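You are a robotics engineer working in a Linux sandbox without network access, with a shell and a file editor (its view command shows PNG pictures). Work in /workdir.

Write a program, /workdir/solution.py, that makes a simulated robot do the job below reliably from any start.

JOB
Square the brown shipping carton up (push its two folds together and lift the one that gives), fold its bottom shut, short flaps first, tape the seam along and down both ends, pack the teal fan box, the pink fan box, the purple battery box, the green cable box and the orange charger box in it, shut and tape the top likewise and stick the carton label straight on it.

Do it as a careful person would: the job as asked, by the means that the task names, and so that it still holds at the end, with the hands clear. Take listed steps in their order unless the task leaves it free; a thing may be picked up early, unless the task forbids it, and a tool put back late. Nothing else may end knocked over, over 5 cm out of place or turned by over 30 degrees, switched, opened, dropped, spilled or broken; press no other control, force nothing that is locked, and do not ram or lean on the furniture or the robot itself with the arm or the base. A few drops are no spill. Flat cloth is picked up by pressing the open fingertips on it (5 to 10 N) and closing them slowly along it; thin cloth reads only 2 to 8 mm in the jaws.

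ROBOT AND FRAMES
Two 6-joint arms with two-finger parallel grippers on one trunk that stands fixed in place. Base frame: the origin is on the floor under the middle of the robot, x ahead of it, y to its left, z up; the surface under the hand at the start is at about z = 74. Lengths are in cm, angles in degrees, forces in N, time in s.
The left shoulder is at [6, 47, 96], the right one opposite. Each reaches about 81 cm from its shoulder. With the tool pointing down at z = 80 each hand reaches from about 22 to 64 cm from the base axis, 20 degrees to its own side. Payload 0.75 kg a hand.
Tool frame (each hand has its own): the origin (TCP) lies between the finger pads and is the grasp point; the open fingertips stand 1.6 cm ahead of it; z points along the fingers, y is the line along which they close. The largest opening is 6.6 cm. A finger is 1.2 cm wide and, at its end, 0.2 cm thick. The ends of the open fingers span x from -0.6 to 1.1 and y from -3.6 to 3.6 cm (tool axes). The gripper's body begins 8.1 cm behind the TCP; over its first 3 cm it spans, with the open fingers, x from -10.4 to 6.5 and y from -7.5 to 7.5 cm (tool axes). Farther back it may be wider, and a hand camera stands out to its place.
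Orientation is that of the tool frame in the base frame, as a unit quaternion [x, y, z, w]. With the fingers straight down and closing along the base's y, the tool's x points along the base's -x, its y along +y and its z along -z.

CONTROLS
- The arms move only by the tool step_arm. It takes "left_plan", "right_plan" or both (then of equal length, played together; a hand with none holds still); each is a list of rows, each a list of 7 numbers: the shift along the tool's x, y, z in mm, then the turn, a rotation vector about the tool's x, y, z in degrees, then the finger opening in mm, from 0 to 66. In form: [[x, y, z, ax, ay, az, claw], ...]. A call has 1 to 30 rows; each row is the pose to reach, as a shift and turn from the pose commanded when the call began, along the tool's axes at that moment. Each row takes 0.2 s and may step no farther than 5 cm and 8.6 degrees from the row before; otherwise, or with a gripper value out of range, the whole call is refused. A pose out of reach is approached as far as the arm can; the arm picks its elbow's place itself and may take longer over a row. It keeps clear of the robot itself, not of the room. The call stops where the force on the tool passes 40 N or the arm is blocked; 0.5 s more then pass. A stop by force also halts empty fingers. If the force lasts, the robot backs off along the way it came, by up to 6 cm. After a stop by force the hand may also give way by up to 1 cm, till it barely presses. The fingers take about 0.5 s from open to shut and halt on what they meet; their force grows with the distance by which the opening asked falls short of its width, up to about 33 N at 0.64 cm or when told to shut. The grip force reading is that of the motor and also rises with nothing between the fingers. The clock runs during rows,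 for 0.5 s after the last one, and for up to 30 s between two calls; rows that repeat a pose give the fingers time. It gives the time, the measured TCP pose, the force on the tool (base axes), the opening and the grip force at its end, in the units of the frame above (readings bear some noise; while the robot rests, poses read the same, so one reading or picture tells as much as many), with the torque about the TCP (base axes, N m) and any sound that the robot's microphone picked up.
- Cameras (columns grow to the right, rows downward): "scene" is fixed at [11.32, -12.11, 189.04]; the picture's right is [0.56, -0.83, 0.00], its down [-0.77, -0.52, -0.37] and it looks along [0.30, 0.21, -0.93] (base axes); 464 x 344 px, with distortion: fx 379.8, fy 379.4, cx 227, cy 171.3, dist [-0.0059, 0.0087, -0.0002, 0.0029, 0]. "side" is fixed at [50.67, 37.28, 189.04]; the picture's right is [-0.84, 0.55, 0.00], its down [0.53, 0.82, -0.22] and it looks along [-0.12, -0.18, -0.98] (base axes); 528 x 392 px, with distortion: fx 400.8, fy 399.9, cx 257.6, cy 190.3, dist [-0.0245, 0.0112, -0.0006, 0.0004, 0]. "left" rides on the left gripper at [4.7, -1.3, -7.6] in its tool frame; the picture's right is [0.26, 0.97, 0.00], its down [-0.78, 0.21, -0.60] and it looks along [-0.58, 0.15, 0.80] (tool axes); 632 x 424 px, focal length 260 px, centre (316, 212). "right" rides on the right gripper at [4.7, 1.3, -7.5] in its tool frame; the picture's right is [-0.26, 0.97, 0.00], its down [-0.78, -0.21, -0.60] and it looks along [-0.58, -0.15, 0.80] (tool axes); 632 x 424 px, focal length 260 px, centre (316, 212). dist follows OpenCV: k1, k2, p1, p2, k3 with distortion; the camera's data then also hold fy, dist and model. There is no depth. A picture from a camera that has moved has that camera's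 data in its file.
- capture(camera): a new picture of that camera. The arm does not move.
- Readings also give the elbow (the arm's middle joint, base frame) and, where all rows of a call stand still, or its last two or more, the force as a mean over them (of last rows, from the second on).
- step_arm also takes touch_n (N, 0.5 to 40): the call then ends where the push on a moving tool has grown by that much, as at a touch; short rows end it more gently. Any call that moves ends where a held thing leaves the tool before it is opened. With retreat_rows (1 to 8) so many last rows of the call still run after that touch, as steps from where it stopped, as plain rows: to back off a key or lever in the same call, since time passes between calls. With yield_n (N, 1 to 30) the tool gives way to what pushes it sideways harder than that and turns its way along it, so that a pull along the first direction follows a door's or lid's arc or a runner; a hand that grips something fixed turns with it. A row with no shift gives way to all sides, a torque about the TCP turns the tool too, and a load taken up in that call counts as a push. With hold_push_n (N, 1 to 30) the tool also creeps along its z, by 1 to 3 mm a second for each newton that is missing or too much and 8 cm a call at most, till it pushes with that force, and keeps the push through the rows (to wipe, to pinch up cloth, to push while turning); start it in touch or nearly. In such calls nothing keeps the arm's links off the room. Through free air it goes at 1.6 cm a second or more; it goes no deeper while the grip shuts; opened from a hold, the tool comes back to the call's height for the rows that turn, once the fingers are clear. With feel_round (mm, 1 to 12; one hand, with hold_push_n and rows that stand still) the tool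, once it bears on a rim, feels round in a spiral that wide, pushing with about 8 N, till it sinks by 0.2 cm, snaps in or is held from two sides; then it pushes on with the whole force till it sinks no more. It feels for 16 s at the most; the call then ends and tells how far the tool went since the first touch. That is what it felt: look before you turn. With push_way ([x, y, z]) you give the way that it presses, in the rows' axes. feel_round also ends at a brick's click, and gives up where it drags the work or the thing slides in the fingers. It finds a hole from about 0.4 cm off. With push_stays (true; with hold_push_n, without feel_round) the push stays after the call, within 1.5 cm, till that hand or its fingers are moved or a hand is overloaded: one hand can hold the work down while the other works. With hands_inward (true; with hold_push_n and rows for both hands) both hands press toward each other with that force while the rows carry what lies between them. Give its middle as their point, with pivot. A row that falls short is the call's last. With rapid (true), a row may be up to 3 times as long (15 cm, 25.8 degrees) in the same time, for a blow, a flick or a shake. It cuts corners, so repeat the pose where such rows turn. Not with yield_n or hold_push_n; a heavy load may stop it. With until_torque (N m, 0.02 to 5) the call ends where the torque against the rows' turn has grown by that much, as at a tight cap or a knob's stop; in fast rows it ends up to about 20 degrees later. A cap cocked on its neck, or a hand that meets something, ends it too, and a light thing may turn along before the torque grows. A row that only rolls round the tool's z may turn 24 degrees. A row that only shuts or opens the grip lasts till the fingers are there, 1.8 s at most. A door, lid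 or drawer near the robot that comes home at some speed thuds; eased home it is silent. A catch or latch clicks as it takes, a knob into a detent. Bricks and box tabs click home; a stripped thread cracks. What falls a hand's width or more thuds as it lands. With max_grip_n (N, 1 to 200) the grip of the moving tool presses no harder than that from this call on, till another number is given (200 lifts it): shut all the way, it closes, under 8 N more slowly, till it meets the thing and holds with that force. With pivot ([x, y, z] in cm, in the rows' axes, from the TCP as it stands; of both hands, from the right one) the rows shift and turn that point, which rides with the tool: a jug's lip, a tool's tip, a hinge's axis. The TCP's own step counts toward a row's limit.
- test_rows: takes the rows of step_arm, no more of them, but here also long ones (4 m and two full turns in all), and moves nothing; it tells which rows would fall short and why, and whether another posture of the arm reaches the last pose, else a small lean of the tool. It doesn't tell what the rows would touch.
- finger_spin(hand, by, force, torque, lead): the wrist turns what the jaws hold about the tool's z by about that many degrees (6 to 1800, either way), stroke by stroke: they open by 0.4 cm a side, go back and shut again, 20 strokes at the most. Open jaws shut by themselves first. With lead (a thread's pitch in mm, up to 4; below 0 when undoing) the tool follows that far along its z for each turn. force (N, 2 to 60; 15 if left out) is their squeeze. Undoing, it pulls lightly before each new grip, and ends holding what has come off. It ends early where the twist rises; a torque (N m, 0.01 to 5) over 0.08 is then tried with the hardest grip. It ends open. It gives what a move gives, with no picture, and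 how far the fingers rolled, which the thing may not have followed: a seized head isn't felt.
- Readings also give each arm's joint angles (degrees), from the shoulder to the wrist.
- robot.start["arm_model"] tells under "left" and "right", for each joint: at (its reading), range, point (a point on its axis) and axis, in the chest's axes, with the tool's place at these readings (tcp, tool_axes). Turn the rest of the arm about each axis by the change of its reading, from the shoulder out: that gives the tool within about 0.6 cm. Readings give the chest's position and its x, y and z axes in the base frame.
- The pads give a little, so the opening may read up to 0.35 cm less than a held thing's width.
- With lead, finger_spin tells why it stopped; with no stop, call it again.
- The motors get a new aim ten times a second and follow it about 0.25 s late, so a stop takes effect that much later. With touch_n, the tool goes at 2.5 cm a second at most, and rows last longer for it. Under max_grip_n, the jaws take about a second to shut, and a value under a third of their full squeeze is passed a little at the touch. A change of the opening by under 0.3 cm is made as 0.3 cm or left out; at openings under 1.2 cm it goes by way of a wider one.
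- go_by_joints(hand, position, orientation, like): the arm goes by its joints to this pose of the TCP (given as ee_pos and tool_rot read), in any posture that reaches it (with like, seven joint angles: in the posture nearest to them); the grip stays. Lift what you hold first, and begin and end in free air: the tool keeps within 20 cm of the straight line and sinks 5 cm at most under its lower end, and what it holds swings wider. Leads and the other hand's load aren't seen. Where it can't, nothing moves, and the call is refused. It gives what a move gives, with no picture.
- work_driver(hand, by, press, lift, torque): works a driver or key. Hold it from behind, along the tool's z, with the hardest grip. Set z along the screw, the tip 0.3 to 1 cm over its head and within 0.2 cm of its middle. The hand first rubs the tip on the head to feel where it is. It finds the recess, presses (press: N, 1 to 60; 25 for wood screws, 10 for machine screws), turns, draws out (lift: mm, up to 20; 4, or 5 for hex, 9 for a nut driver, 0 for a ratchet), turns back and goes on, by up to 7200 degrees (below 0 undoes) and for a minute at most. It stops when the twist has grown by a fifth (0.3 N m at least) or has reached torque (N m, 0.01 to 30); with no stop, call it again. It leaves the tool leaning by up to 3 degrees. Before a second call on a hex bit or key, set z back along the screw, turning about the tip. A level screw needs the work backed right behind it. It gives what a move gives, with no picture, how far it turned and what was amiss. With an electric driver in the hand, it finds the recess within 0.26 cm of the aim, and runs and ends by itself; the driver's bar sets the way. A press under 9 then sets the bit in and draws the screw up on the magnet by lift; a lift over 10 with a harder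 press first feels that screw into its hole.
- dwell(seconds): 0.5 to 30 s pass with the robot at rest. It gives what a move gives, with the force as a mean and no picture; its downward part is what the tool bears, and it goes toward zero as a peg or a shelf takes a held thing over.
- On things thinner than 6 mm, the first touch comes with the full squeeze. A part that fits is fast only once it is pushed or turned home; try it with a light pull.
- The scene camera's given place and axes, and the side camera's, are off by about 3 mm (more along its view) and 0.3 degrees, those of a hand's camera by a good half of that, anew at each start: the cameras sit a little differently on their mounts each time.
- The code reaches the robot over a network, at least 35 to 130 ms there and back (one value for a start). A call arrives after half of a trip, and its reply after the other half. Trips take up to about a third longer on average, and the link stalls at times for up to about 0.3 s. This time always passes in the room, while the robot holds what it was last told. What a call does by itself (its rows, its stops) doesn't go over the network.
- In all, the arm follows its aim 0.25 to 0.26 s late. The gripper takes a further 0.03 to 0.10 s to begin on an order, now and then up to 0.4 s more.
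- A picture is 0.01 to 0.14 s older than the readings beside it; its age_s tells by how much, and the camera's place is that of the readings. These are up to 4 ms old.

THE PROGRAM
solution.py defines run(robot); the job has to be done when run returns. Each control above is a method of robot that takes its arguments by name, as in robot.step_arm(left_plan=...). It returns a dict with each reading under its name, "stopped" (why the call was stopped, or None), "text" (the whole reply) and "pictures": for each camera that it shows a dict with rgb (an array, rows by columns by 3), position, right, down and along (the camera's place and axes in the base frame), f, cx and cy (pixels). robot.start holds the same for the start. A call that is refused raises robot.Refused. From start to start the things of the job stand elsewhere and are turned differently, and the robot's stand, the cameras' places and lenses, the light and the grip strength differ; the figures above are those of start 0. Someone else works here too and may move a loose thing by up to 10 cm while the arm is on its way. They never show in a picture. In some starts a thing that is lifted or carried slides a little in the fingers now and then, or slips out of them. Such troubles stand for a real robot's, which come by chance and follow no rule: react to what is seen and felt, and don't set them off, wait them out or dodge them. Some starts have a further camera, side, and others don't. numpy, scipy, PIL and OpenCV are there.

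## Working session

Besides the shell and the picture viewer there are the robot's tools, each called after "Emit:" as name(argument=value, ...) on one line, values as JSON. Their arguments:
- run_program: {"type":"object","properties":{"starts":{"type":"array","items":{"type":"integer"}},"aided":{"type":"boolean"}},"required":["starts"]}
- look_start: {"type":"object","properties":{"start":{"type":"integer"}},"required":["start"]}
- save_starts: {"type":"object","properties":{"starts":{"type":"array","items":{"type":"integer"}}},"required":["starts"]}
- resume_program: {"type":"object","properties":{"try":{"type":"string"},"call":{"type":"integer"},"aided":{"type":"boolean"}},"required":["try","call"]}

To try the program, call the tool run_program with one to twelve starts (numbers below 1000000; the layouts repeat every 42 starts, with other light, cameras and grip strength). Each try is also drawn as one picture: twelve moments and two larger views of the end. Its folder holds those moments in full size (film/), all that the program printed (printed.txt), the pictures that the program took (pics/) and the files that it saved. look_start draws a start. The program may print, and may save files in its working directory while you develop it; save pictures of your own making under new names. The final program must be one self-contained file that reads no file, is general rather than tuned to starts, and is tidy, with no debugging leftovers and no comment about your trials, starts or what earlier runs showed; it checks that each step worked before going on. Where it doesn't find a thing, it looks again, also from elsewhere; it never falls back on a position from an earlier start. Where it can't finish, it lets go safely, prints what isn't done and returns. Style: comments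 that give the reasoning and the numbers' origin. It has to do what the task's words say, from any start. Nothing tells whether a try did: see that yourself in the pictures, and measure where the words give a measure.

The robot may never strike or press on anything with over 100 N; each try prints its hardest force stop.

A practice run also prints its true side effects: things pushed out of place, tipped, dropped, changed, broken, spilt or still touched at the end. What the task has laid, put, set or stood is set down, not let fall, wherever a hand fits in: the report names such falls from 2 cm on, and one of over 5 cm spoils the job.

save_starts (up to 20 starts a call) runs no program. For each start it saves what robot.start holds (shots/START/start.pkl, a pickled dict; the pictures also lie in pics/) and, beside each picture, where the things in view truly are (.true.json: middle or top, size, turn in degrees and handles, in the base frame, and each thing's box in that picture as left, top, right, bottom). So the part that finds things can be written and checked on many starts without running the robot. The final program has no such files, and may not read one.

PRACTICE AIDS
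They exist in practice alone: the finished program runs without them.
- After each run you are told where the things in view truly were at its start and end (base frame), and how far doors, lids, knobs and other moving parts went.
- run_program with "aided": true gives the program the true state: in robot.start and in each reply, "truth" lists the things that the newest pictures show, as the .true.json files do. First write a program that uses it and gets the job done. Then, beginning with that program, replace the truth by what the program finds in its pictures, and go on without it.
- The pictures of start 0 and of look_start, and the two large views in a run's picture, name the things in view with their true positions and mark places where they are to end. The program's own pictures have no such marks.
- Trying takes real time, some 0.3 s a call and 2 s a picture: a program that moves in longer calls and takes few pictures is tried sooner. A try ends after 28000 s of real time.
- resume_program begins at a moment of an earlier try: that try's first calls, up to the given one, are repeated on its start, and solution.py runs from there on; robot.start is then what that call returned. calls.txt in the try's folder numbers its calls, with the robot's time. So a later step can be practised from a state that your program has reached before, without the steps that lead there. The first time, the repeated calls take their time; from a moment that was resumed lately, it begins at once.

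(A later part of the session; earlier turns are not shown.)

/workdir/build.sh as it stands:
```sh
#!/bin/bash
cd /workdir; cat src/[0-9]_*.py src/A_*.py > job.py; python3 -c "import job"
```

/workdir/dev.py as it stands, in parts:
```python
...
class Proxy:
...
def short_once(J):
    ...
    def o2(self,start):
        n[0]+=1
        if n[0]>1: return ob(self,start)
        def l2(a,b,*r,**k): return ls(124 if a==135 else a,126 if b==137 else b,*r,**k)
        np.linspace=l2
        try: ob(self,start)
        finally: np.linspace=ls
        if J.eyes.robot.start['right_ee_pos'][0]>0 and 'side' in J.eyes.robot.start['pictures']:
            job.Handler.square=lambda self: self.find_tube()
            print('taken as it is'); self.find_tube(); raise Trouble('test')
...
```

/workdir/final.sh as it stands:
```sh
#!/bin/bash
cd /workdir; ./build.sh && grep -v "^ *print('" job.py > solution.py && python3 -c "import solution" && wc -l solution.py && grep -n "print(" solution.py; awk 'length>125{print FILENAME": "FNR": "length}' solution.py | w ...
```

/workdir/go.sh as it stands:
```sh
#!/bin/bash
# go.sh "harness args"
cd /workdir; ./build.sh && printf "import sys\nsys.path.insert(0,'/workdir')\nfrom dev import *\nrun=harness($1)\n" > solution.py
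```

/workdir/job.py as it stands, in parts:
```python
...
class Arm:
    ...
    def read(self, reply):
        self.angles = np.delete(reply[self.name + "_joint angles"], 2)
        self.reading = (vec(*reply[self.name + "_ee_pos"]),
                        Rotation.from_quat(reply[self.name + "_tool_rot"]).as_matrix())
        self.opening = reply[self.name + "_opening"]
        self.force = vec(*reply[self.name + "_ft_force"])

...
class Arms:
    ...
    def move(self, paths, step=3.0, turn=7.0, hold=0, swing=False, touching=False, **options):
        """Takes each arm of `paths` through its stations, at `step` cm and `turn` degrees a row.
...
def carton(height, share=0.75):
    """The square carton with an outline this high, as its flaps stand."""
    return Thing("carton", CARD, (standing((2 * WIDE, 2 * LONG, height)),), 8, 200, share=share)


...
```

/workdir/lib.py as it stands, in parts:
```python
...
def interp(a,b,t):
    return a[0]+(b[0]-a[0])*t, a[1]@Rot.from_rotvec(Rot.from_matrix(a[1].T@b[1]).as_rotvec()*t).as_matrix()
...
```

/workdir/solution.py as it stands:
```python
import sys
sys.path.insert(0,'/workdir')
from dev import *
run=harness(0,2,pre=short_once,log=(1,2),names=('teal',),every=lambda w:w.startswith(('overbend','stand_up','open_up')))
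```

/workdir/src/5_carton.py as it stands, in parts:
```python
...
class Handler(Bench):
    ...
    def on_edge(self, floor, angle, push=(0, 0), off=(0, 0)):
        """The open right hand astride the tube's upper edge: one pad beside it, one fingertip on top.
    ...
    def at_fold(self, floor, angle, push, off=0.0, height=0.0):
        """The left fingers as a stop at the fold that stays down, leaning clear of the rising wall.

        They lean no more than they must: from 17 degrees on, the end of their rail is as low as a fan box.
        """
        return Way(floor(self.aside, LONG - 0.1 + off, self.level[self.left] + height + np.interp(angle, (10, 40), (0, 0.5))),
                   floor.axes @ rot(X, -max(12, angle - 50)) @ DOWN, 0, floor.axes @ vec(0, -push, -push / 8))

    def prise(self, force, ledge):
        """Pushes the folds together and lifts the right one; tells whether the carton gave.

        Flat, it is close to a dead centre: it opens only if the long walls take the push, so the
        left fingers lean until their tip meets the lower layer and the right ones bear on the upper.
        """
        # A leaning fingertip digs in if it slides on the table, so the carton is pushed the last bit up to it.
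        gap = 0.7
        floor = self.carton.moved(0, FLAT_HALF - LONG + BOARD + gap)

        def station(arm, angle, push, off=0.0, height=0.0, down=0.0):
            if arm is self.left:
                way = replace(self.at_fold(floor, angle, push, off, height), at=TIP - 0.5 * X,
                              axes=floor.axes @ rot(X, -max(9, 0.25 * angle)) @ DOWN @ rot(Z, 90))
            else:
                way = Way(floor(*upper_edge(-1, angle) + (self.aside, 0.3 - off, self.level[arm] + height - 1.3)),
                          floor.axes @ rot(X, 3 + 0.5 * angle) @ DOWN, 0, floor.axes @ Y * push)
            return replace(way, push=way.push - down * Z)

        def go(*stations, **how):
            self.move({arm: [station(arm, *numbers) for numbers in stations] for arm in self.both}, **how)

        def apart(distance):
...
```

```bash
cd /workdir && for n in 249 252; do echo "=== $n"; sed -n '/taken as/,$p' runs/177_start$n/log.txt | sed 's/teal\[.*\]-\?[0-9]*\/0//' | cut -c1-200; done; ls runs/177_start249/*.png
```

```text
=== 249
taken as it is
tube [33.4  3.4  4.4 71.6]
FAILED in 1 call 77 Trouble('test') C[34.0 3.5 74.2]-86/0 bw110 lw70 rw70  ['square:1209', 'o2:136']
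While squaring the carton, test.
tube [33.4  3.4  4.4 71.5]
#89 open_up:1144 L e[0.1 -0.2 -0.1] F[2 0 2] o0.0 R e[0.3 -0.1 0.0] F[-3 -2 -2] o6.6 | C[34.0 3.5 74.2]-86/0 bw110 lw70 rw70 
#90 open_up:1144 L e[0.2 0.0 0.1] F[1 0 2] o0.0 R e[0.1 0.0 0.5] F[-0 -1 7] o6.6 | C[34.0 3.8 74.2]-86/0 bw111 lw69 rw69 
#91 open_up:1144 L e[0.4 0.3 0.5] F[-4 10 19] o0.0 R e[0.9 -0.9 1.4] F[-7 -18 34] o6.6 | C[34.3 4.9 74.2]-85/0 bw119 lw61 rw61 
   ! 92 {'stopped in row 4 (left hand)': 'the force on the tool passed its limit at 46 N (the readings'} [('33.4 18.0 76.6', '0 -2 3'), ('35.9 -12.2 94.5', '1 1 5')]
#92 open_up:1149 L e[0.0 0.0 0.0] F[0 -2 3] o0.0 R e[0.0 0.0 0.0] F[1 1 5] o6.6 | C[34.4 4.7 74.2]-85/0 bw112 lw68 rw68 
FAILED in 1 call 96 Trouble('the arm was stopped: stopped in row 4 (left hand): the force on the tool passed i C[34.4 4.8 74.2]-85/0 bw112 lw68 rw68  ['square:1208', 'open_up:1149', 'move:337']
While squaring the carton, the arm was stopped: stopped in row 4 (left hand): the force on the tool passed its limit at 46 N (the readings are from after the stop); the commanded pose is now the measu
tube [33.6  6.   5.9 70. ]
#108 open_up:1144 L e[-0.1 -0.1 -0.2] F[1 -1 2] o0.0 R e[-0.1 -0.1 -0.3] F[-4 -3 -1] o6.6 | C[34.1 6.2 74.2]-85/0 bw112 lw68 rw68 
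#109 open_up:1144 L e[0.1 0.1 0.0] F[2 -1 1] o0.0 R e[0.3 0.0 0.2] F[1 0 2] o6.6 | C[34.2 6.4 74.2]-84/0 bw112 lw68 rw68 
#110 open_up:1144 L e[0.3 0.3 0.6] F[-6 12 24] o0.0 R e[0.8 -0.7 1.1] F[-3 -12 22] o6.6 | C[34.3 7.5 74.2]-84/0 bw119 lw61 rw61 
   ! 111 {'stopped in row 4 (left hand)': 'the force on the tool passed its limit at 44 N (the readings'} [('33.1 20.5 76.7', '0 -1 3'), ('36.4 -10.0 93.9', '1 1 5')]
#111 open_up:1149 L e[0.0 0.0 0.0] F[0 -1 3] o0.0 R e[0.0 0.0 0.0] F[1 1 5] o6.6 | C[34.4 7.3 74.2]-84/0 bw113 lw67 rw67 
FAILED in 1 call 115 Trouble('the arm was stopped: stopped in row 4 (left hand): the force on the tool passed i C[34.4 7.3 74.2]-84/0 bw113 lw67 rw67  ['square:1208', 'open_up:1149', 'move:337']
While squaring the carton, the arm was stopped: stopped in row 4 (left hand): the force on the tool passed its limit at 44 N (the readings are from after the stop); the commanded pose is now the measu
GAVE UP
=== 252
taken as it is
tube [41.5  4.2 -2.  65.7]
FAILED in 1 call 70 Trouble('test') C[41.6 4.6 74.2]-92/0 bw114 lw66 rw66  ['square:1209', 'o2:136']
While squaring the carton, test.
tube [41.6  4.2 -2.  65.7]
#82 open_up:1144 L e[0.0 0.2 -0.1] F[-4 2 1] o0.0 R e[-0.0 -0.5 -0.3] F[-4 -3 0] o6.6 | C[41.6 4.6 74.2]-92/0 bw114 lw66 rw66 
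#83 open_up:1144 L e[0.2 -0.1 0.2] F[0 0 2] o0.0 R e[0.2 0.1 0.2] F[1 0 2] o6.6 | C[41.6 4.6 74.2]-92/0 bw114 lw66 rw66 
#84 open_up:1144 L e[0.2 -0.1 0.1] F[1 -1 1] o0.0 R e[-0.0 0.1 -0.1] F[0 1 2] o6.6 | C[41.6 4.6 74.2]-92/0 bw114 lw66 rw66 
#85 open_up:1149 L e[0.0 -0.4 -0.0] F[0 3 0] o0.0 R e[-0.5 0.2 -0.2] F[-4 -8 -0] o6.6 | C[41.5 0.4 74.4]-92/0 bw84 lw96 rw96 
#86 open_up:1153 R e[-0.4 0.3 -0.3] F[-1 -1 12] o6.6 | C[41.6 0.3 74.2]-92/0 bw82 lw98 rw98 
#87 open_up:1155 L e[0.1 0.2 -0.4] F[0 -1 -3] o0.0 | C[41.6 0.3 74.2]-92/0 bw82 lw98 rw98 
#88 overbend:1166 L e[-0.4 -0.4 0.1] F[-5 5 -2] o0.0 | C[41.6 0.3 74.2]-92/0 bw82 lw98 rw98 
#89 overbend:1167 L e[0.2 0.3 -0.5] F[1 -2 12] o0.0 | C[41.6 0.3 74.2]-92/0 bw82 lw98 rw98 
#90 overbend:1169 L e[-0.0 0.4 -1.6] F[6 -5 0] o0.0 R e[-0.4 -0.2 -1.2] F[-5 -6 0] o6.6 | C[41.6 0.6 74.2]-92/0 bw66 lw114 rw114 
#91 overbend:1173 R e[0.1 0.1 -0.5] F[4 4 -1] o6.6 | C[41.6 0.7 74.2]-92/0 bw67 lw113 rw113 
#92 overbend:1174 L e[0.3 0.2 -0.1] F[5 -2 1] o0.0 | C[41.5 1.0 76.1]-93/9 bw52 lw128 rw128 
#94 overbend:1177 L e[0.1 0.1 -0.6] F[-3 2 -3] o0.0 | C[41.5 0.8 74.2]-93/0 bw103 lw77 rw77 
tube [41.4  0.4 -2.4 77.3]
#100 overbend:1166 L e[-0.3 0.0 -0.3] F[-7 7 -2] o0.0 | C[41.5 0.8 74.2]-93/0 bw103 lw77 rw77 
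#101 overbend:1167 L e[0.3 0.0 -0.5] F[8 -9 8] o0.0 | C[41.5 0.8 74.2]-93/0 bw104 fbf1 lw76 rw76 
#102 overbend:1174 L e[0.5 0.1 -0.0] F[5 -3 2] o0.0 | C[41.5 0.8 74.4]-93/1 bw45 fbf1 lw135 rw135 
#104 overbend:1177 L e[0.2 -0.1 0.0] F[-6 6 -3] o0.0 | C[41.6 0.8 74.2]-93/0 bw86 lw94 rw94 
tube [41.5  0.5 -2.6 94.6]
== 1 squaring the carton: call 109 t=187 cpu=5 carton 41.5 0.5 -3 | C[41.6 0.8 74.2]-93/0 bw86 lw94 rw94 
tube [41.5  0.5 -2.6 94.6]
#113 stand_up:1254 L e[0.1 -0.3 -0.1] F[-1 2 1] o0.3 R e[0.2 -0.1 -0.2] F[0 -3 1] o0.3 | C[41.7 0.4 74.2]-94/0 bw86 fbf1 lw94 rbf-2 rw94 
#116 stand_up:1260 L e[-0.1 -0.2 -0.1] F[-2 1 1] o4.0 R e[0.3 -0.1 -0.3] F[0 0 -1] o4.1 | C[24.6 3.9 88.2]-87/90 bbf-1 fbf1 lbf-2 rbf1 
#117 stand_up:1261 L e[-0.3 -0.3 -0.2] F[3 -4 3] o4.0 R e[0.0 -0.0 -0.7] F[4 6 1] o4.1 | C[24.6 3.8 88.1]-87/90 bbf-2 fbf1 lbf-2 rbf1 
headstand 81432.64400468643 57611.75320683701
== 2 standing it bottom up: call 122 t=211 cpu=1 carton 33.6 3.5 1 | C[24.6 3.8 88.1]-87/90 bbf-2 fbf1 lbf-2 rbf1 
runs/177_start249/fail115.png
runs/177_start249/fail77.png
runs/177_start249/fail96.png
runs/177_start249/film.png
```

```bash
cd /workdir && python3 - <<'E'
p='src/5_carton.py'; s=open(p).read()
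old='''        floor = self.carton
        for height, swing in ((9, True), (2, False), (0.1, False)):
            self.move({self.left: self.at_fold(floor, sagged, 0, 0.8, height),
                       self.right: self.on_edge(floor, sagged, off=(-1, height))}, step=2, swing=swing, touching=height < 1)
'''
new='''        floor = self.carton
        wide = np.interp(sagged, (15, 30), (1, 2.5))  # above the tape gun, the outer fingertip has room to miss the edge
        for height, out in ((9, wide), (2, wide), (0.1, 1)):
            self.move({self.left: self.at_fold(floor, sagged, 0, 0.8, height),
                       self.right: self.on_edge(floor, sagged, off=(-out, height))},
                      step=2, swing=height > 2, touching=height < 1)
'''
assert old in s
open(p,'w').write(s.replace(old,new))
s=open('dev.py').read()
s=s.replace("def l2(a,b,*r,**k): return ls(124 if a==135 else a,126 if b==137 else b,*r,**k)","top=126 if J.carton.x<36 or J.carton.x>40.9 else 112\n        def l2(a,b,*r,**k): return ls(top-2 if a==135 else a,top if b==137 else b,*r,**k)")
s=s.replace("if J.eyes.robot.start['right_ee_pos'][0]>0 and 'side' in J.eyes.robot.start['pictures']:","if 0:")
open('dev.py','w').write(s)
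E
./go.sh "0,2,pre=short_once,log=(1,2),names=('teal',),every=lambda w:w.startswith(('overbend','stand_up','open_up'))"
```

```text
(no output)
```

Emit:
run_program(starts=[249,252,212,256,248], aided=true)

```text
start 249: the program ran to its end; ended at 182 s after 104 calls; force stops 0; side effects: none; picture: runs/178_start249/film.png
truly, at the start (base frame, cm): brown shipping carton middle [30.8, 12.2, 74.2], turned -79.0 degrees; teal fan box middle [47.5, 32.4, 77.3], turned -171.0 degrees; brown shipping carton inside top [26.4, 11.4, 83.3], turned -79.0 degrees; pink fan box middle [48.0, 43.0, 77.3], turned 2.0 degrees; purple battery box middle [35.1, 54.5, 75.2], turned 20.0 degrees; green cable box middle [33.2, 36.1, 75.2], turned -80.0 degrees; orange charger box middle [45.2, 52.0, 75.7], turned -83.0 degrees; carton label middle [62.4, -36.9, 81.5], turned -122.0 degrees; brown shipping carton back wall middle [34.2, -5.5, 75.2], turned to 178.0 degrees (shut 90.0, open 0.0); brown shipping carton back bottom flap middle [24.7, -7.3, 75.2], turned to 0.0 degrees (shut 90.0, open 0.0); brown shipping carton front bottom flap middle [21.3, 10.4, 74.2], turned to 0.0 degrees (shut 90.0, open 0.0); brown shipping carton left wall middle [30.2, 15.6, 74.9], turned to 2.0 degrees (shut 90.0, open 0.0); brown shipping carton left bottom flap middle [21.1, 13.9, 74.9], turned to 0.0 degrees (shut 90.0, open 0.0); brown shipping carton back top flap middle [43.6, -3.7, 75.2], turned to 0.0 degrees (shut 90.0, open 0.0); brown shipping carton front top flap middle [40.3, 14.0, 74.2], turned to 0.0 degrees (shut 90.0, open 0.0); brown shipping carton left top flap middle [39.2, 17.4, 74.9], turned to 0.0 degrees (shut 90.0, open 0.0)
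truly, at the end (base frame, cm): brown shipping carton middle [25.5, 3.7, 88.1], turned -89.0 degrees; teal fan box middle [47.5, 32.4, 77.3], turned -171.0 degrees; brown shipping carton inside top [34.7, 3.9, 92.6], turned -89.0 degrees; pink fan box middle [48.0, 43.0, 77.3], turned 2.0 degrees; purple battery box middle [35.1, 54.5, 75.2], turned 20.0 degrees; green cable box middle [33.2, 36.1, 75.2], turned -80.0 degrees; orange charger box middle [45.2, 52.0, 75.7], turned -83.0 degrees; carton label middle [62.4, -36.9, 81.5], turned -122.0 degrees; brown shipping carton right bottom flap middle [34.9, -9.0, 97.4], turned to 0.6 degrees (shut 90.0, open 0.0); brown shipping carton left bottom flap middle [34.4, 16.4, 97.4], turned to -0.6 degrees (shut 90.0, open 0.0); brown shipping carton right wall middle [35.0, -9.0, 88.1], turned to 88.1 degrees (shut 90.0, open 0.0); brown shipping carton left wall middle [34.4, 16.3, 88.1], turned to 88.1 degrees (shut 90.0, open 0.0); brown shipping carton front bottom flap middle [25.5, 3.7, 97.8], turned to 0.1 degrees (shut 90.0, open 0.0); brown shipping carton back bottom flap middle [44.0, 3.6, 97.8], turned to -1.5 degrees (shut 90.0, open 0.0); brown shipping carton right top flap middle [34.9, -9.0, 78.9], turned to 0.0 degrees (shut 90.0, open 0.0); brown shipping carton left top flap middle [34.4, 16.3, 78.9], turned to -0.0 degrees (shut 90.0, open 0.0)
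truly, parts that move: brown shipping carton back wall turns from 90 (shut) to 0 (open) degrees: 178 at the start, 45 to 178 on the way, 91.9 at the end; brown shipping carton back bottom flap turns from 90 (shut) to 0 (open) degrees: 0 at the start, -1.5 to 0 on the way, -1.5 at the end; brown shipping carton front bottom flap turns from 90 (shut) to 0 (open) degrees: 0 at the start, 0 to 0.1 on the way, 0.1 at the end; brown shipping carton left wall turns from 90 (shut) to 0 (open) degrees: 2 at the start, 2 to 135 on the way, 88.1 at the end; brown shipping carton left bottom flap turns from 90 (shut) to 0 (open) degrees: 0 at the start, -0.6 to 1.5 on the way, -0.6 at the end; brown shipping carton back top flap turns from 90 (shut) to 0 (open) degrees: 0 at the start, 0 to 0 on the way, 0 at the end; brown shipping carton front top flap turns from 90 (shut) to 0 (open) degrees: 0 at the start, 0 to 0.5 on the way, 0.5 at the end; brown shipping carton left top flap turns from 90 (shut) to 0 (open) degrees: 0 at the start, 0 to 0 on the way, -0 at the end

start 252: the program ran to its end; ended at 171 s after 96 calls; force stops 0; side effects: none; picture: runs/178_start252/film.png
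truly, at the start (base frame, cm): teal fan box middle [38.7, 37.8, 77.3], turned -7.0 degrees; brown shipping carton inside top [36.4, 18.0, 83.3], turned -93.0 degrees; pink fan box middle [48.0, 48.9, 77.3], turned 175.0 degrees; purple battery box middle [23.4, 54.9, 75.2], turned -101.0 degrees; green cable box middle [45.4, 59.1, 75.2], turned 5.0 degrees; orange charger box middle [31.3, 58.6, 75.7], turned -82.0 degrees; carton label middle [45.5, -39.3, 81.5], turned -68.0 degrees; brown shipping carton back bottom flap middle [30.4, 0.3, 75.2], turned to 0.0 degrees (shut 90.0, open 0.0); brown shipping carton back wall middle [40.0, -0.2, 75.2], turned to 178.0 degrees (shut 90.0, open 0.0); brown shipping carton front bottom flap middle [31.3, 18.2, 74.2], turned to 0.0 degrees (shut 90.0, open 0.0); brown shipping carton left bottom flap middle [31.8, 21.7, 74.9], turned to 0.0 degrees (shut 90.0, open 0.0); brown shipping carton back top flap middle [49.6, -0.7, 75.2], turned to 0.0 degrees (shut 90.0, open 0.0); brown shipping carton left wall middle [41.1, 21.3, 74.9], turned to 2.0 degrees (shut 90.0, open 0.0); red tape gun middle [39.1, -21.9, 76.9], turned 2.0 degrees; brown shipping carton front top flap middle [50.5, 17.3, 74.2], turned to 0.0 degrees (shut 90.0, open 0.0); brown shipping carton left top flap middle [50.3, 20.8, 74.9], turned to 0.0 degrees (shut 90.0, open 0.0)
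truly, at the end (base frame, cm): brown shipping carton middle [24.5, 4.5, 88.1], turned -90.0 degrees; teal fan box middle [38.7, 39.7, 77.3], turned -1.0 degrees; brown shipping carton inside top [33.6, 4.5, 92.6], turned -90.0 degrees; pink fan box middle [48.0, 48.9, 77.3], turned 175.0 degrees; purple battery box middle [23.4, 54.9, 75.2], turned -101.0 degrees; green cable box middle [45.4, 59.1, 75.2], turned 5.0 degrees; orange charger box middle [31.3, 58.6, 75.7], turned -82.0 degrees; carton label middle [45.5, -39.3, 81.5], turned -68.0 degrees; brown shipping carton left bottom flap middle [33.6, 17.2, 97.4], turned to -0.7 degrees (shut 90.0, open 0.0); brown shipping carton right bottom flap middle [33.6, -8.2, 97.4], turned to 0.2 degrees (shut 90.0, open 0.0); brown shipping carton left wall middle [33.6, 17.2, 88.1], turned to 90.0 degrees (shut 90.0, open 0.0); brown shipping carton right wall middle [33.7, -8.2, 88.1], turned to 90.0 degrees (shut 90.0, open 0.0); brown shipping carton front bottom flap middle [24.5, 4.5, 97.8], turned to 0.3 degrees (shut 90.0, open 0.0); brown shipping carton back bottom flap middle [42.9, 4.5, 97.8], turned to -1.2 degrees (shut 90.0, open 0.0); brown shipping carton right top flap middle [33.6, -8.2, 78.9], turned to -0.0 degrees (shut 90.0, open 0.0); brown shipping carton left top flap middle [33.6, 17.2, 78.9], turned to 0.0 degrees (shut 90.0, open 0.0)
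truly, parts that move: brown shipping carton back bottom flap turns from 90 (shut) to 0 (open) degrees: 0 at the start, -1.2 to 0 on the way, -1.2 at the end; brown shipping carton back wall turns from 90 (shut) to 0 (open) degrees: 178 at the start, 45 to 178 on the way, 90 at the end; brown shipping carton front bottom flap turns from 90 (shut) to 0 (open) degrees: 0 at the start, 0 to 0.3 on the way, 0.3 at the end; brown shipping carton left bottom flap turns from 90 (shut) to 0 (open) degrees: 0 at the start, -1.1 to 0 on the way, -0.7 at the end; brown shipping carton back top flap turns from 90 (shut) to 0 (open) degrees: 0 at the start, 0 to 0 on the way, 0 at the end; brown shipping carton left wall turns from 90 (shut) to 0 (open) degrees: 2 at the start, 2 to 135 on the way, 90 at the end; brown shipping carton front top flap turns from 90 (shut) to 0 (open) degrees: 0 at the start, 0 to 0.1 on the way, 0.1 at the end; brown shipping carton left top flap turns from 90 (shut) to 0 (open) degrees: 0 at the start, 0 to 0 on the way, 0 at the end

start 212: the program ran to its end; ended at 165 s after 96 calls; force stops 0; side effects: none; picture: runs/178_start212/film.png
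truly, at the start (base frame, cm): brown shipping carton middle [39.0, 14.0, 74.2], turned -90.0 degrees; teal fan box middle [48.0, 33.5, 77.3], turned 0.0 degrees; brown shipping carton inside top [34.5, 14.0, 83.3], turned -90.0 degrees; pink fan box middle [48.0, 43.0, 77.3], turned 2.0 degrees; purple battery box middle [31.0, 32.2, 75.2], turned 0.0 degrees; green cable box middle [31.0, 39.2, 75.2], turned -3.0 degrees; orange charger box middle [42.7, 51.8, 75.7], turned -175.0 degrees; carton label middle [49.5, -39.0, 81.5], turned -90.0 degrees; brown shipping carton back bottom flap middle [29.4, -4.0, 75.2], turned to 0.0 degrees (shut 90.0, open 0.0); brown shipping carton back wall middle [39.0, -4.0, 75.2], turned to 178.0 degrees (shut 90.0, open 0.0); brown shipping carton front bottom flap middle [29.4, 14.0, 74.2], turned to 0.0 degrees (shut 90.0, open 0.0); brown shipping carton left bottom flap middle [29.8, 17.5, 74.9], turned to 0.0 degrees (shut 90.0, open 0.0); brown shipping carton left wall middle [39.0, 17.5, 74.9], turned to 2.0 degrees (shut 90.0, open 0.0); brown shipping carton back top flap middle [48.6, -4.0, 75.2], turned to 0.0 degrees (shut 90.0, open 0.0); brown shipping carton front top flap middle [48.6, 14.0, 74.2], turned to 0.0 degrees (shut 90.0, open 0.0); brown shipping carton left top flap middle [48.2, 17.5, 74.9], turned to 0.0 degrees (shut 90.0, open 0.0)
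truly, at the end (base frame, cm): brown shipping carton middle [25.0, 4.0, 88.1], turned -90.0 degrees; teal fan box middle [48.0, 33.5, 77.3], turned 0.0 degrees; brown shipping carton inside top [34.2, 4.1, 92.6], turned -90.0 degrees; pink fan box middle [48.0, 43.0, 77.3], turned 2.0 degrees; purple battery box middle [31.0, 32.2, 75.2], turned 0.0 degrees; green cable box middle [31.0, 39.2, 75.2], turned -3.0 degrees; orange charger box middle [42.7, 51.8, 75.7], turned -175.0 degrees; carton label middle [49.5, -39.0, 81.5], turned -90.0 degrees; brown shipping carton right bottom flap middle [34.3, -8.7, 97.4], turned to -0.2 degrees (shut 90.0, open 0.0); brown shipping carton left bottom flap middle [34.1, 16.6, 97.4], turned to 0.4 degrees (shut 90.0, open 0.0); brown shipping carton right wall middle [34.3, -8.7, 88.1], turned to 89.3 degrees (shut 90.0, open 0.0); brown shipping carton left wall middle [34.1, 16.7, 88.1], turned to 89.3 degrees (shut 90.0, open 0.0); brown shipping carton front bottom flap middle [25.0, 4.0, 97.8], turned to 0.1 degrees (shut 90.0, open 0.0); brown shipping carton back bottom flap middle [43.4, 3.9, 97.8], turned to -0.9 degrees (shut 90.0, open 0.0); brown shipping carton right top flap middle [34.3, -8.7, 78.9], turned to 0.0 degrees (shut 90.0, open 0.0); brown shipping carton left top flap middle [34.1, 16.7, 78.9], turned to -0.0 degrees (shut 90.0, open 0.0)
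truly, parts that move: brown shipping carton back bottom flap turns from 90 (shut) to 0 (open) degrees: 0 at the start, -0.9 to 0 on the way, -0.9 at the end; brown shipping carton back wall turns from 90 (shut) to 0 (open) degrees: 178 at the start, 45 to 178 on the way, 90.7 at the end; brown shipping carton front bottom flap turns from 90 (shut) to 0 (open) degrees: 0 at the start, 0 to 0.1 on the way, 0.1 at the end; brown shipping carton left bottom flap turns from 90 (shut) to 0 (open) degrees: 0 at the start, -1.2 to 0.4 on the way, 0.4 at the end; brown shipping carton left wall turns from 90 (shut) to 0 (open) degrees: 2 at the start, 2 to 135 on the way, 89.3 at the end; brown shipping carton back top flap turns from 90 (shut) to 0 (open) degrees: 0 at the start, 0 to 0 on the way, 0 at the end; brown shipping carton front top flap turns from 90 (shut) to 0 (open) degrees: 0 at the start, 0 to 0.8 on the way, 0.8 at the end; brown shipping carton left top flap turns from 90 (shut) to 0 (open) degrees: 0 at the start, 0 to 0 on the way, -0 at the end

start 256: the program ran to its end; ended at 166 s after 96 calls; force stops 0; side effects: none; picture: runs/178_start256/film.png
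truly, at the start (base frame, cm): brown shipping carton middle [34.0, 14.0, 74.2], turned -90.0 degrees; teal fan box middle [43.0, 33.5, 77.3], turned 0.0 degrees; brown shipping carton inside top [29.5, 14.0, 83.3], turned -90.0 degrees; pink fan box middle [48.8, 48.7, 77.3], turned 158.0 degrees; purple battery box middle [31.7, 55.0, 75.2], turned -158.0 degrees; green cable box middle [22.7, 35.8, 75.2], turned 164.0 degrees; orange charger box middle [22.9, 45.2, 75.7], turned -108.0 degrees; carton label middle [44.5, -39.0, 81.5], turned -90.0 degrees; brown shipping carton back wall middle [34.0, -4.0, 75.2], turned to 178.0 degrees (shut 90.0, open 0.0); brown shipping carton back top flap middle [43.6, -4.0, 75.2], turned to 0.0 degrees (shut 90.0, open 0.0); brown shipping carton back bottom flap middle [24.4, -4.0, 75.2], turned to 0.0 degrees (shut 90.0, open 0.0); brown shipping carton right top flap middle [43.2, -7.5, 74.5], turned to -0.0 degrees (shut 90.0, open 0.0); brown shipping carton right bottom flap middle [24.8, -7.5, 74.5], turned to -0.0 degrees (shut 90.0, open 0.0); brown shipping carton front top flap middle [43.6, 14.0, 74.2], turned to 0.0 degrees (shut 90.0, open 0.0); brown shipping carton left wall middle [34.0, 17.5, 74.9], turned to 2.0 degrees (shut 90.0, open 0.0); brown shipping carton front bottom flap middle [24.4, 14.0, 74.2], turned to 0.0 degrees (shut 90.0, open 0.0)
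truly, at the end (base frame, cm): brown shipping carton middle [25.0, 4.3, 88.1], turned -90.0 degrees; teal fan box middle [43.2, 33.5, 77.3], turned 0.0 degrees; brown shipping carton inside top [34.2, 4.3, 92.6], turned -90.0 degrees; pink fan box middle [48.8, 48.7, 77.3], turned 158.0 degrees; purple battery box middle [31.7, 55.0, 75.2], turned -158.0 degrees; green cable box middle [22.7, 35.8, 75.2], turned 164.0 degrees; orange charger box middle [22.9, 45.2, 75.7], turned -108.0 degrees; carton label middle [44.5, -39.0, 81.5], turned -90.0 degrees; brown shipping carton left bottom flap middle [34.3, 17.0, 97.4], turned to 0.8 degrees (shut 90.0, open 0.0); brown shipping carton right bottom flap middle [34.1, -8.4, 97.4], turned to -1.1 degrees (shut 90.0, open 0.0); brown shipping carton left wall middle [34.3, 17.0, 88.1], turned to 90.3 degrees (shut 90.0, open 0.0); brown shipping carton right wall middle [34.1, -8.3, 88.1], turned to 90.3 degrees (shut 90.0, open 0.0); brown shipping carton front bottom flap middle [25.0, 4.3, 97.8], turned to 0.2 degrees (shut 90.0, open 0.0); brown shipping carton back bottom flap middle [43.4, 4.4, 97.8], turned to -0.6 degrees (shut 90.0, open 0.0); brown shipping carton left top flap middle [34.3, 17.0, 78.9], turned to -0.0 degrees (shut 90.0, open 0.0); brown shipping carton right top flap middle [34.1, -8.3, 78.9], turned to -0.0 degrees (shut 90.0, open 0.0)
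truly, parts that move: brown shipping carton back wall turns from 90 (shut) to 0 (open) degrees: 178 at the start, 47.1 to 178 on the way, 89.7 at the end; brown shipping carton back top flap turns from 90 (shut) to 0 (open) degrees: 0 at the start, 0 to 0 on the way, 0 at the end; brown shipping carton back bottom flap turns from 90 (shut) to 0 (open) degrees: 0 at the start, -0.6 to 0 on the way, -0.6 at the end; brown shipping carton right top flap turns from 90 (shut) to 0 (open) degrees: -0 at the start, -0 to -0 on the way, -0 at the end; brown shipping carton right bottom flap turns from 90 (shut) to 0 (open) degrees: -0 at the start, -1.1 to 1.4 on the way, -1.1 at the end; brown shipping carton front top flap turns from 90 (shut) to 0 (open) degrees: 0 at the start, 0 to 0.3 on the way, 0.3 at the end; brown shipping carton left wall turns from 90 (shut) to 0 (open) degrees: 2 at the start, 2 to 132.9 on the way, 90.3 at the end; brown shipping carton front bottom flap turns from 90 (shut) to 0 (open) degrees: 0 at the start, 0 to 0.2 on the way, 0.2 at the end

start 248: the program ran to its end; ended at 190 s after 106 calls; force stops 0; side effects: none; picture: runs/178_start248/film.png
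truly, at the start (base frame, cm): brown shipping carton middle [44.0, 14.0, 74.2], turned -90.0 degrees; teal fan box middle [60.5, 31.4, 77.3], turned 9.0 degrees; brown shipping carton inside top [39.5, 14.0, 83.3], turned -90.0 degrees; pink fan box middle [54.0, 49.9, 77.3], turned -24.0 degrees; purple battery box middle [36.0, 32.2, 75.2], turned 0.0 degrees; green cable box middle [36.0, 39.2, 75.2], turned -3.0 degrees; orange charger box middle [32.7, 46.4, 75.7], turned -88.0 degrees; carton label middle [54.5, -39.0, 81.5], turned -90.0 degrees; brown shipping carton back bottom flap middle [34.4, -4.0, 75.2], turned to 0.0 degrees (shut 90.0, open 0.0); brown shipping carton right bottom flap middle [34.8, -7.5, 74.5], turned to -0.0 degrees (shut 90.0, open 0.0); brown shipping carton front bottom flap middle [34.4, 14.0, 74.2], turned to 0.0 degrees (shut 90.0, open 0.0); brown shipping carton left bottom flap middle [34.8, 17.5, 74.9], turned to 0.0 degrees (shut 90.0, open 0.0); brown shipping carton back wall middle [44.0, -4.0, 75.2], turned to 178.0 degrees (shut 90.0, open 0.0); brown shipping carton right wall middle [44.0, -7.5, 74.5], turned to 2.0 degrees (shut 90.0, open 0.0); brown shipping carton left wall middle [44.0, 17.5, 74.9], turned to 2.0 degrees (shut 90.0, open 0.0); brown shipping carton back top flap middle [53.6, -4.0, 75.2], turned to 0.0 degrees (shut 90.0, open 0.0)
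truly, at the end (base frame, cm): brown shipping carton middle [25.3, 4.0, 88.1], turned -92.0 degrees; teal fan box middle [60.5, 31.7, 77.3], turned 7.0 degrees; brown shipping carton inside top [34.5, 3.7, 92.6], turned -92.0 degrees; pink fan box middle [54.0, 49.9, 77.3], turned -24.0 degrees; purple battery box middle [36.0, 32.2, 75.2], turned 0.0 degrees; green cable box middle [36.0, 39.2, 75.2], turned -3.0 degrees; orange charger box middle [32.7, 46.4, 75.7], turned -88.0 degrees; carton label middle [54.5, -39.0, 81.5], turned -90.0 degrees; brown shipping carton right bottom flap middle [34.0, -8.7, 97.4], turned to -0.1 degrees (shut 90.0, open 0.0); brown shipping carton left bottom flap middle [35.0, 16.7, 97.4], turned to -0.5 degrees (shut 90.0, open 0.0); brown shipping carton right wall middle [34.0, -8.7, 88.1], turned to 92.1 degrees (shut 90.0, open 0.0); brown shipping carton left wall middle [35.0, 16.7, 88.1], turned to 92.1 degrees (shut 90.0, open 0.0); brown shipping carton front bottom flap middle [25.3, 4.0, 97.8], turned to 0.2 degrees (shut 90.0, open 0.0); brown shipping carton back bottom flap middle [43.7, 4.0, 97.8], turned to -0.4 degrees (shut 90.0, open 0.0); brown shipping carton right top flap middle [34.0, -8.7, 78.9], turned to 0.0 degrees (shut 90.0, open 0.0); brown shipping carton left top flap middle [35.0, 16.7, 78.9], turned to 0.0 degrees (shut 90.0, open 0.0)
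truly, parts that move: brown shipping carton back bottom flap turns from 90 (shut) to 0 (open) degrees: 0 at the start, -0.4 to 0 on the way, -0.4 at the end; brown shipping carton right bottom flap turns from 90 (shut) to 0 (open) degrees: -0 at the start, -1.8 to 2 on the way, -0.1 at the end; brown shipping carton front bottom flap turns from 90 (shut) to 0 (open) degrees: 0 at the start, 0 to 0.2 on the way, 0.2 at the end; brown shipping carton left bottom flap turns from 90 (shut) to 0 (open) degrees: 0 at the start, -1.3 to 0 on the way, -0.5 at the end; brown shipping carton back wall turns from 90 (shut) to 0 (open) degrees: 178 at the start, 45 to 178 on the way, 87.9 at the end; brown shipping carton right wall turns from 90 (shut) to 0 (open) degrees: 2 at the start, 2 to 129.9 on the way, 92.1 at the end; brown shipping carton left wall turns from 90 (shut) to 0 (open) degrees: 2 at the start, 2 to 135 on the way, 92.1 at the end; brown shipping carton back top flap turns from 90 (shut) to 0 (open) degrees: 0 at the start, 0 to 0 on the way, 0 at the end
```

```bash
cd /workdir && for d in runs/178_*; do echo "== $d"; grep -E "^tube|open_up:11(4[0-9])|FAILED|GAVE|== [12]" $d/log.txt | sed 's/teal.*//' | cut -c1-170 | tail -n +4; done
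```

```text
== runs/178_start212
tube [39.2  3.   0.7 51.5]
#66 open_up:1145 L e[0.1 0.3 -0.3] F[-2 2 1] o0.0 R e[0.1 -0.1 -0.0] F[-3 -2 0] o6.6 | C[39.7 3.1 74.2]-89/0 bw128 lw52 rw52 
#67 open_up:1145 L e[0.1 -0.2 0.1] F[1 -1 3] o0.0 R e[0.0 0.2 0.1] F[0 1 2] o6.6 | C[39.7 3.1 74.2]-89/0 bw128 lw52 rw52 
#68 open_up:1145 L e[0.1 0.1 0.0] F[1 0 3] o0.0 R e[-0.2 -0.1 0.0] F[-2 -2 0] o6.6 | C[39.7 3.1 74.2]-89/0 bw128 lw52 rw52 
tube [39.7  3.3  0.6 92.7]
== 1 squaring the carton: call 83 t=142 cpu=3 carton 39.7 3.3 1 | C[40.2 3.2 74.2]-89/0 bw87 lw93 rw93 
tube [39.7  3.3  0.6 92.7]
== 2 standing it bottom up: call 96 t=164 cpu=1 carton 33.6 3.9 0 | C[25.0 4.0 88.1]-90/90 bbf-1 
== runs/178_start248
tube [44.4  3.4  1.  65.3]
#66 open_up:1145 L e[0.1 0.5 -0.5] F[-4 3 1] o0.0 R e[-0.3 0.0 -0.1] F[-4 -2 -2] o6.6 | C[44.6 3.2 74.2]-89/0 bw113 lw67 rw67 
#67 open_up:1145 L e[0.2 -0.1 0.1] F[1 -0 1] o0.0 R e[0.1 0.1 0.2] F[0 -0 3] o6.6 | C[44.6 3.2 74.2]-89/0 bw113 lw67 rw67 
#68 open_up:1145 L e[-0.0 -0.0 0.1] F[2 -0 2] o0.0 R e[-0.2 0.1 0.0] F[-3 -2 0] o6.6 | C[44.6 3.2 74.2]-89/0 bw113 lw67 rw67 
tube [44.7  0.7 -0.7 79.3]
tube [44.7  0.8 -0.6 93.3]
== 1 squaring the carton: call 93 t=167 cpu=3 carton 44.7 0.8 -1 | C[44.9 0.4 74.2]-91/0 bw86 lw94 rw94 
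tube [44.7  0.8 -0.6 93.4]
== 2 standing it bottom up: call 106 t=190 cpu=1 carton 34.0 4.4 -1 | C[25.3 4.0 88.1]-92/90 
== runs/178_start249
tube [33.6  3.5  1.1 71.6]
#74 open_up:1145 L e[-0.0 -0.2 -0.0] F[1 -0 2] o0.0 R e[-0.1 -0.2 -0.1] F[-3 -2 1] o6.6 | C[34.2 3.5 74.2]-88/0 bw110 lw70 rw70 
#75 open_up:1145 L e[0.2 0.0 -0.0] F[0 -0 2] o0.0 R e[0.1 0.1 0.2] F[-0 -0 2] o6.6 | C[34.2 3.5 74.2]-88/0 bw110 lw70 rw70 
#76 open_up:1145 L e[0.1 -0.1 -0.0] F[-0 2 2] o0.0 R e[-0.2 -0.1 -0.2] F[-3 -3 0] o6.6 | C[34.2 3.5 74.2]-88/0 bw110 lw70 rw70 
tube [34.5  3.5  2.2 93.5]
== 1 squaring the carton: call 91 t=158 cpu=4 carton 34.5 3.5 2 | C[34.9 3.2 74.2]-89/0 bw86 lw94 rw94 
tube [34.5  3.5  2.2 93.5]
== 2 standing it bottom up: call 104 t=181 cpu=1 carton 34.1 3.7 1 | C[25.5 3.7 88.1]-89/90 bbf-2 lbf-1 rbf1 
== runs/178_start252
tube [41.2  3.3 -1.2 50.4]
#66 open_up:1145 L e[0.1 0.0 -0.5] F[-4 3 1] o0.0 R e[-0.4 -0.2 -0.1] F[-4 -2 -0] o6.6 | C[41.4 3.6 74.2]-91/0 bw129 lw51 rw51 
#67 open_up:1145 L e[0.3 0.0 0.1] F[-0 -1 2] o0.0 R e[0.1 -0.0 0.2] F[1 0 2] o6.6 | C[41.4 3.6 74.2]-91/0 bw129 lw51 rw51 
#68 open_up:1145 L e[-0.1 -0.1 0.0] F[0 0 3] o0.0 R e[-0.3 -0.1 0.2] F[-2 -1 1] o6.6 | C[41.4 3.6 74.2]-91/0 bw129 lw51 rw51 
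tube [41.7  3.  -2.8 90. ]
== 1 squaring the carton: call 83 t=147 cpu=3 carton 41.7 3.0 -3 | C[41.7 3.2 74.2]-92/0 
tube [41.7  3.  -2.8 90. ]
== 2 standing it bottom up: call 96 t=171 cpu=1 carton 33.4 4.2 0 | C[24.5 4.5 88.1]-90/90 bbf-1 lbf-1 
== runs/178_start256
tube [35.1  3.4  1.3 69.9]
#66 open_up:1145 L e[0.0 -0.1 -0.0] F[1 0 1] o0.0 R e[0.0 -0.2 0.0] F[-3 -2 -1] o6.6 | C[35.0 3.5 74.2]-89/0 bw111 lw69 rw69 
#67 open_up:1145 L e[-0.1 -0.2 0.0] F[1 -1 1] o0.0 R e[-0.1 0.0 0.1] F[1 -0 2] o6.6 | C[35.0 3.5 74.2]-89/0 bw111 lw69 rw69 
#68 open_up:1145 L e[0.1 0.1 -0.2] F[-0 1 2] o0.0 R e[-0.1 -0.2 -0.1] F[-4 -5 2] o6.6 | C[35.0 3.5 74.2]-89/0 bw111 lw69 rw69 
tube [34.8  0.6 -1.4 87.8]
== 1 squaring the carton: call 83 t=143 cpu=3 carton 34.8 0.6 -1 | C[34.9 0.4 74.2]-91/0 
tube [34.8  0.6 -1.4 87.8]
== 2 standing it bottom up: call 96 t=166 cpu=1 carton 34.2 4.4 -0 | C[25.0 4.3 88.1]-90/90 bbf-1 lbf1 rbf-1 
```

```bash
cd /workdir && ./final.sh && diff tmp/final170.py solution.py; cp solution.py tmp/final179.py
```

```text
2151 solution.py
1701:                print(f"While putting the tape gun back, {trouble}.")
1807:                print(f"While taping, {trouble}.")
1971:                print(f"While packing the {colour} box, {trouble}.")
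2113:                print(f"While letting go, {trouble}.")
2122:                print(f"While {name}, {trouble}.")
2151:    print("Not done: " + "; ".join(name for name, _ in steps) + "." if steps else "The carton is packed and labelled.")
11
1074c1074,1077
<         """The left fingers as a stop at the fold that stays down, leaning clear of the rising wall."""
---
>         """The left fingers as a stop at the fold that stays down, leaning clear of the rising wall.
> 
>         They lean no more than they must: from 17 degrees on, the end of their rail is as low as a fan box.
>         """
1076c1079
<                    floor.axes @ rot(X, -max(19, angle - 50)) @ DOWN, 0, floor.axes @ vec(0, -push, -push / 8))
---
>                    floor.axes @ rot(X, -max(12, angle - 50)) @ DOWN, 0, floor.axes @ vec(0, -push, -push / 8))
1136c1139,1140
<         for height, swing in ((9, True), (2, False), (0.1, False)):
---
>         wide = np.interp(sagged, (15, 30), (1, 2.5))  # above the tape gun, the outer fingertip has room to miss the edge
>         for height, out in ((9, wide), (2, wide), (0.1, 1)):
1138c1142,1143
<                        self.right: self.on_edge(floor, sagged, off=(-1, height))}, step=2, swing=swing, touching=height < 1)
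---
>                        self.right: self.on_edge(floor, sagged, off=(-out, height))},
>                       step=2, swing=height > 2, touching=height < 1)
1192c1197
<         for _ in range(5):
---
>         for least in (85, 85, 84, 83, 81):  # the outline gives the angle to about 2 degrees
1197c1202
<             if abs(self.angle - 90) < 9:
---
>             if least < self.angle < 99:
1199c1204
<             if self.angle < 65:
---
>             if self.angle < 75:  # so far from upright, one hand on top would only slide it along
1201c1206,1208
<             self.overbend(RAISED if self.angle < 65 else self.angle)
---
>                 self.overbend(RAISED)
>             else:
>                 self.overbend(self.angle)
1211c1218
<         frame, skew = place.axes @ rot(Y, pitch), rot(X, angle - 90)
---
>         frame, skew = place.axes @ rot(Y, pitch), rot(X, 90 - angle)
```

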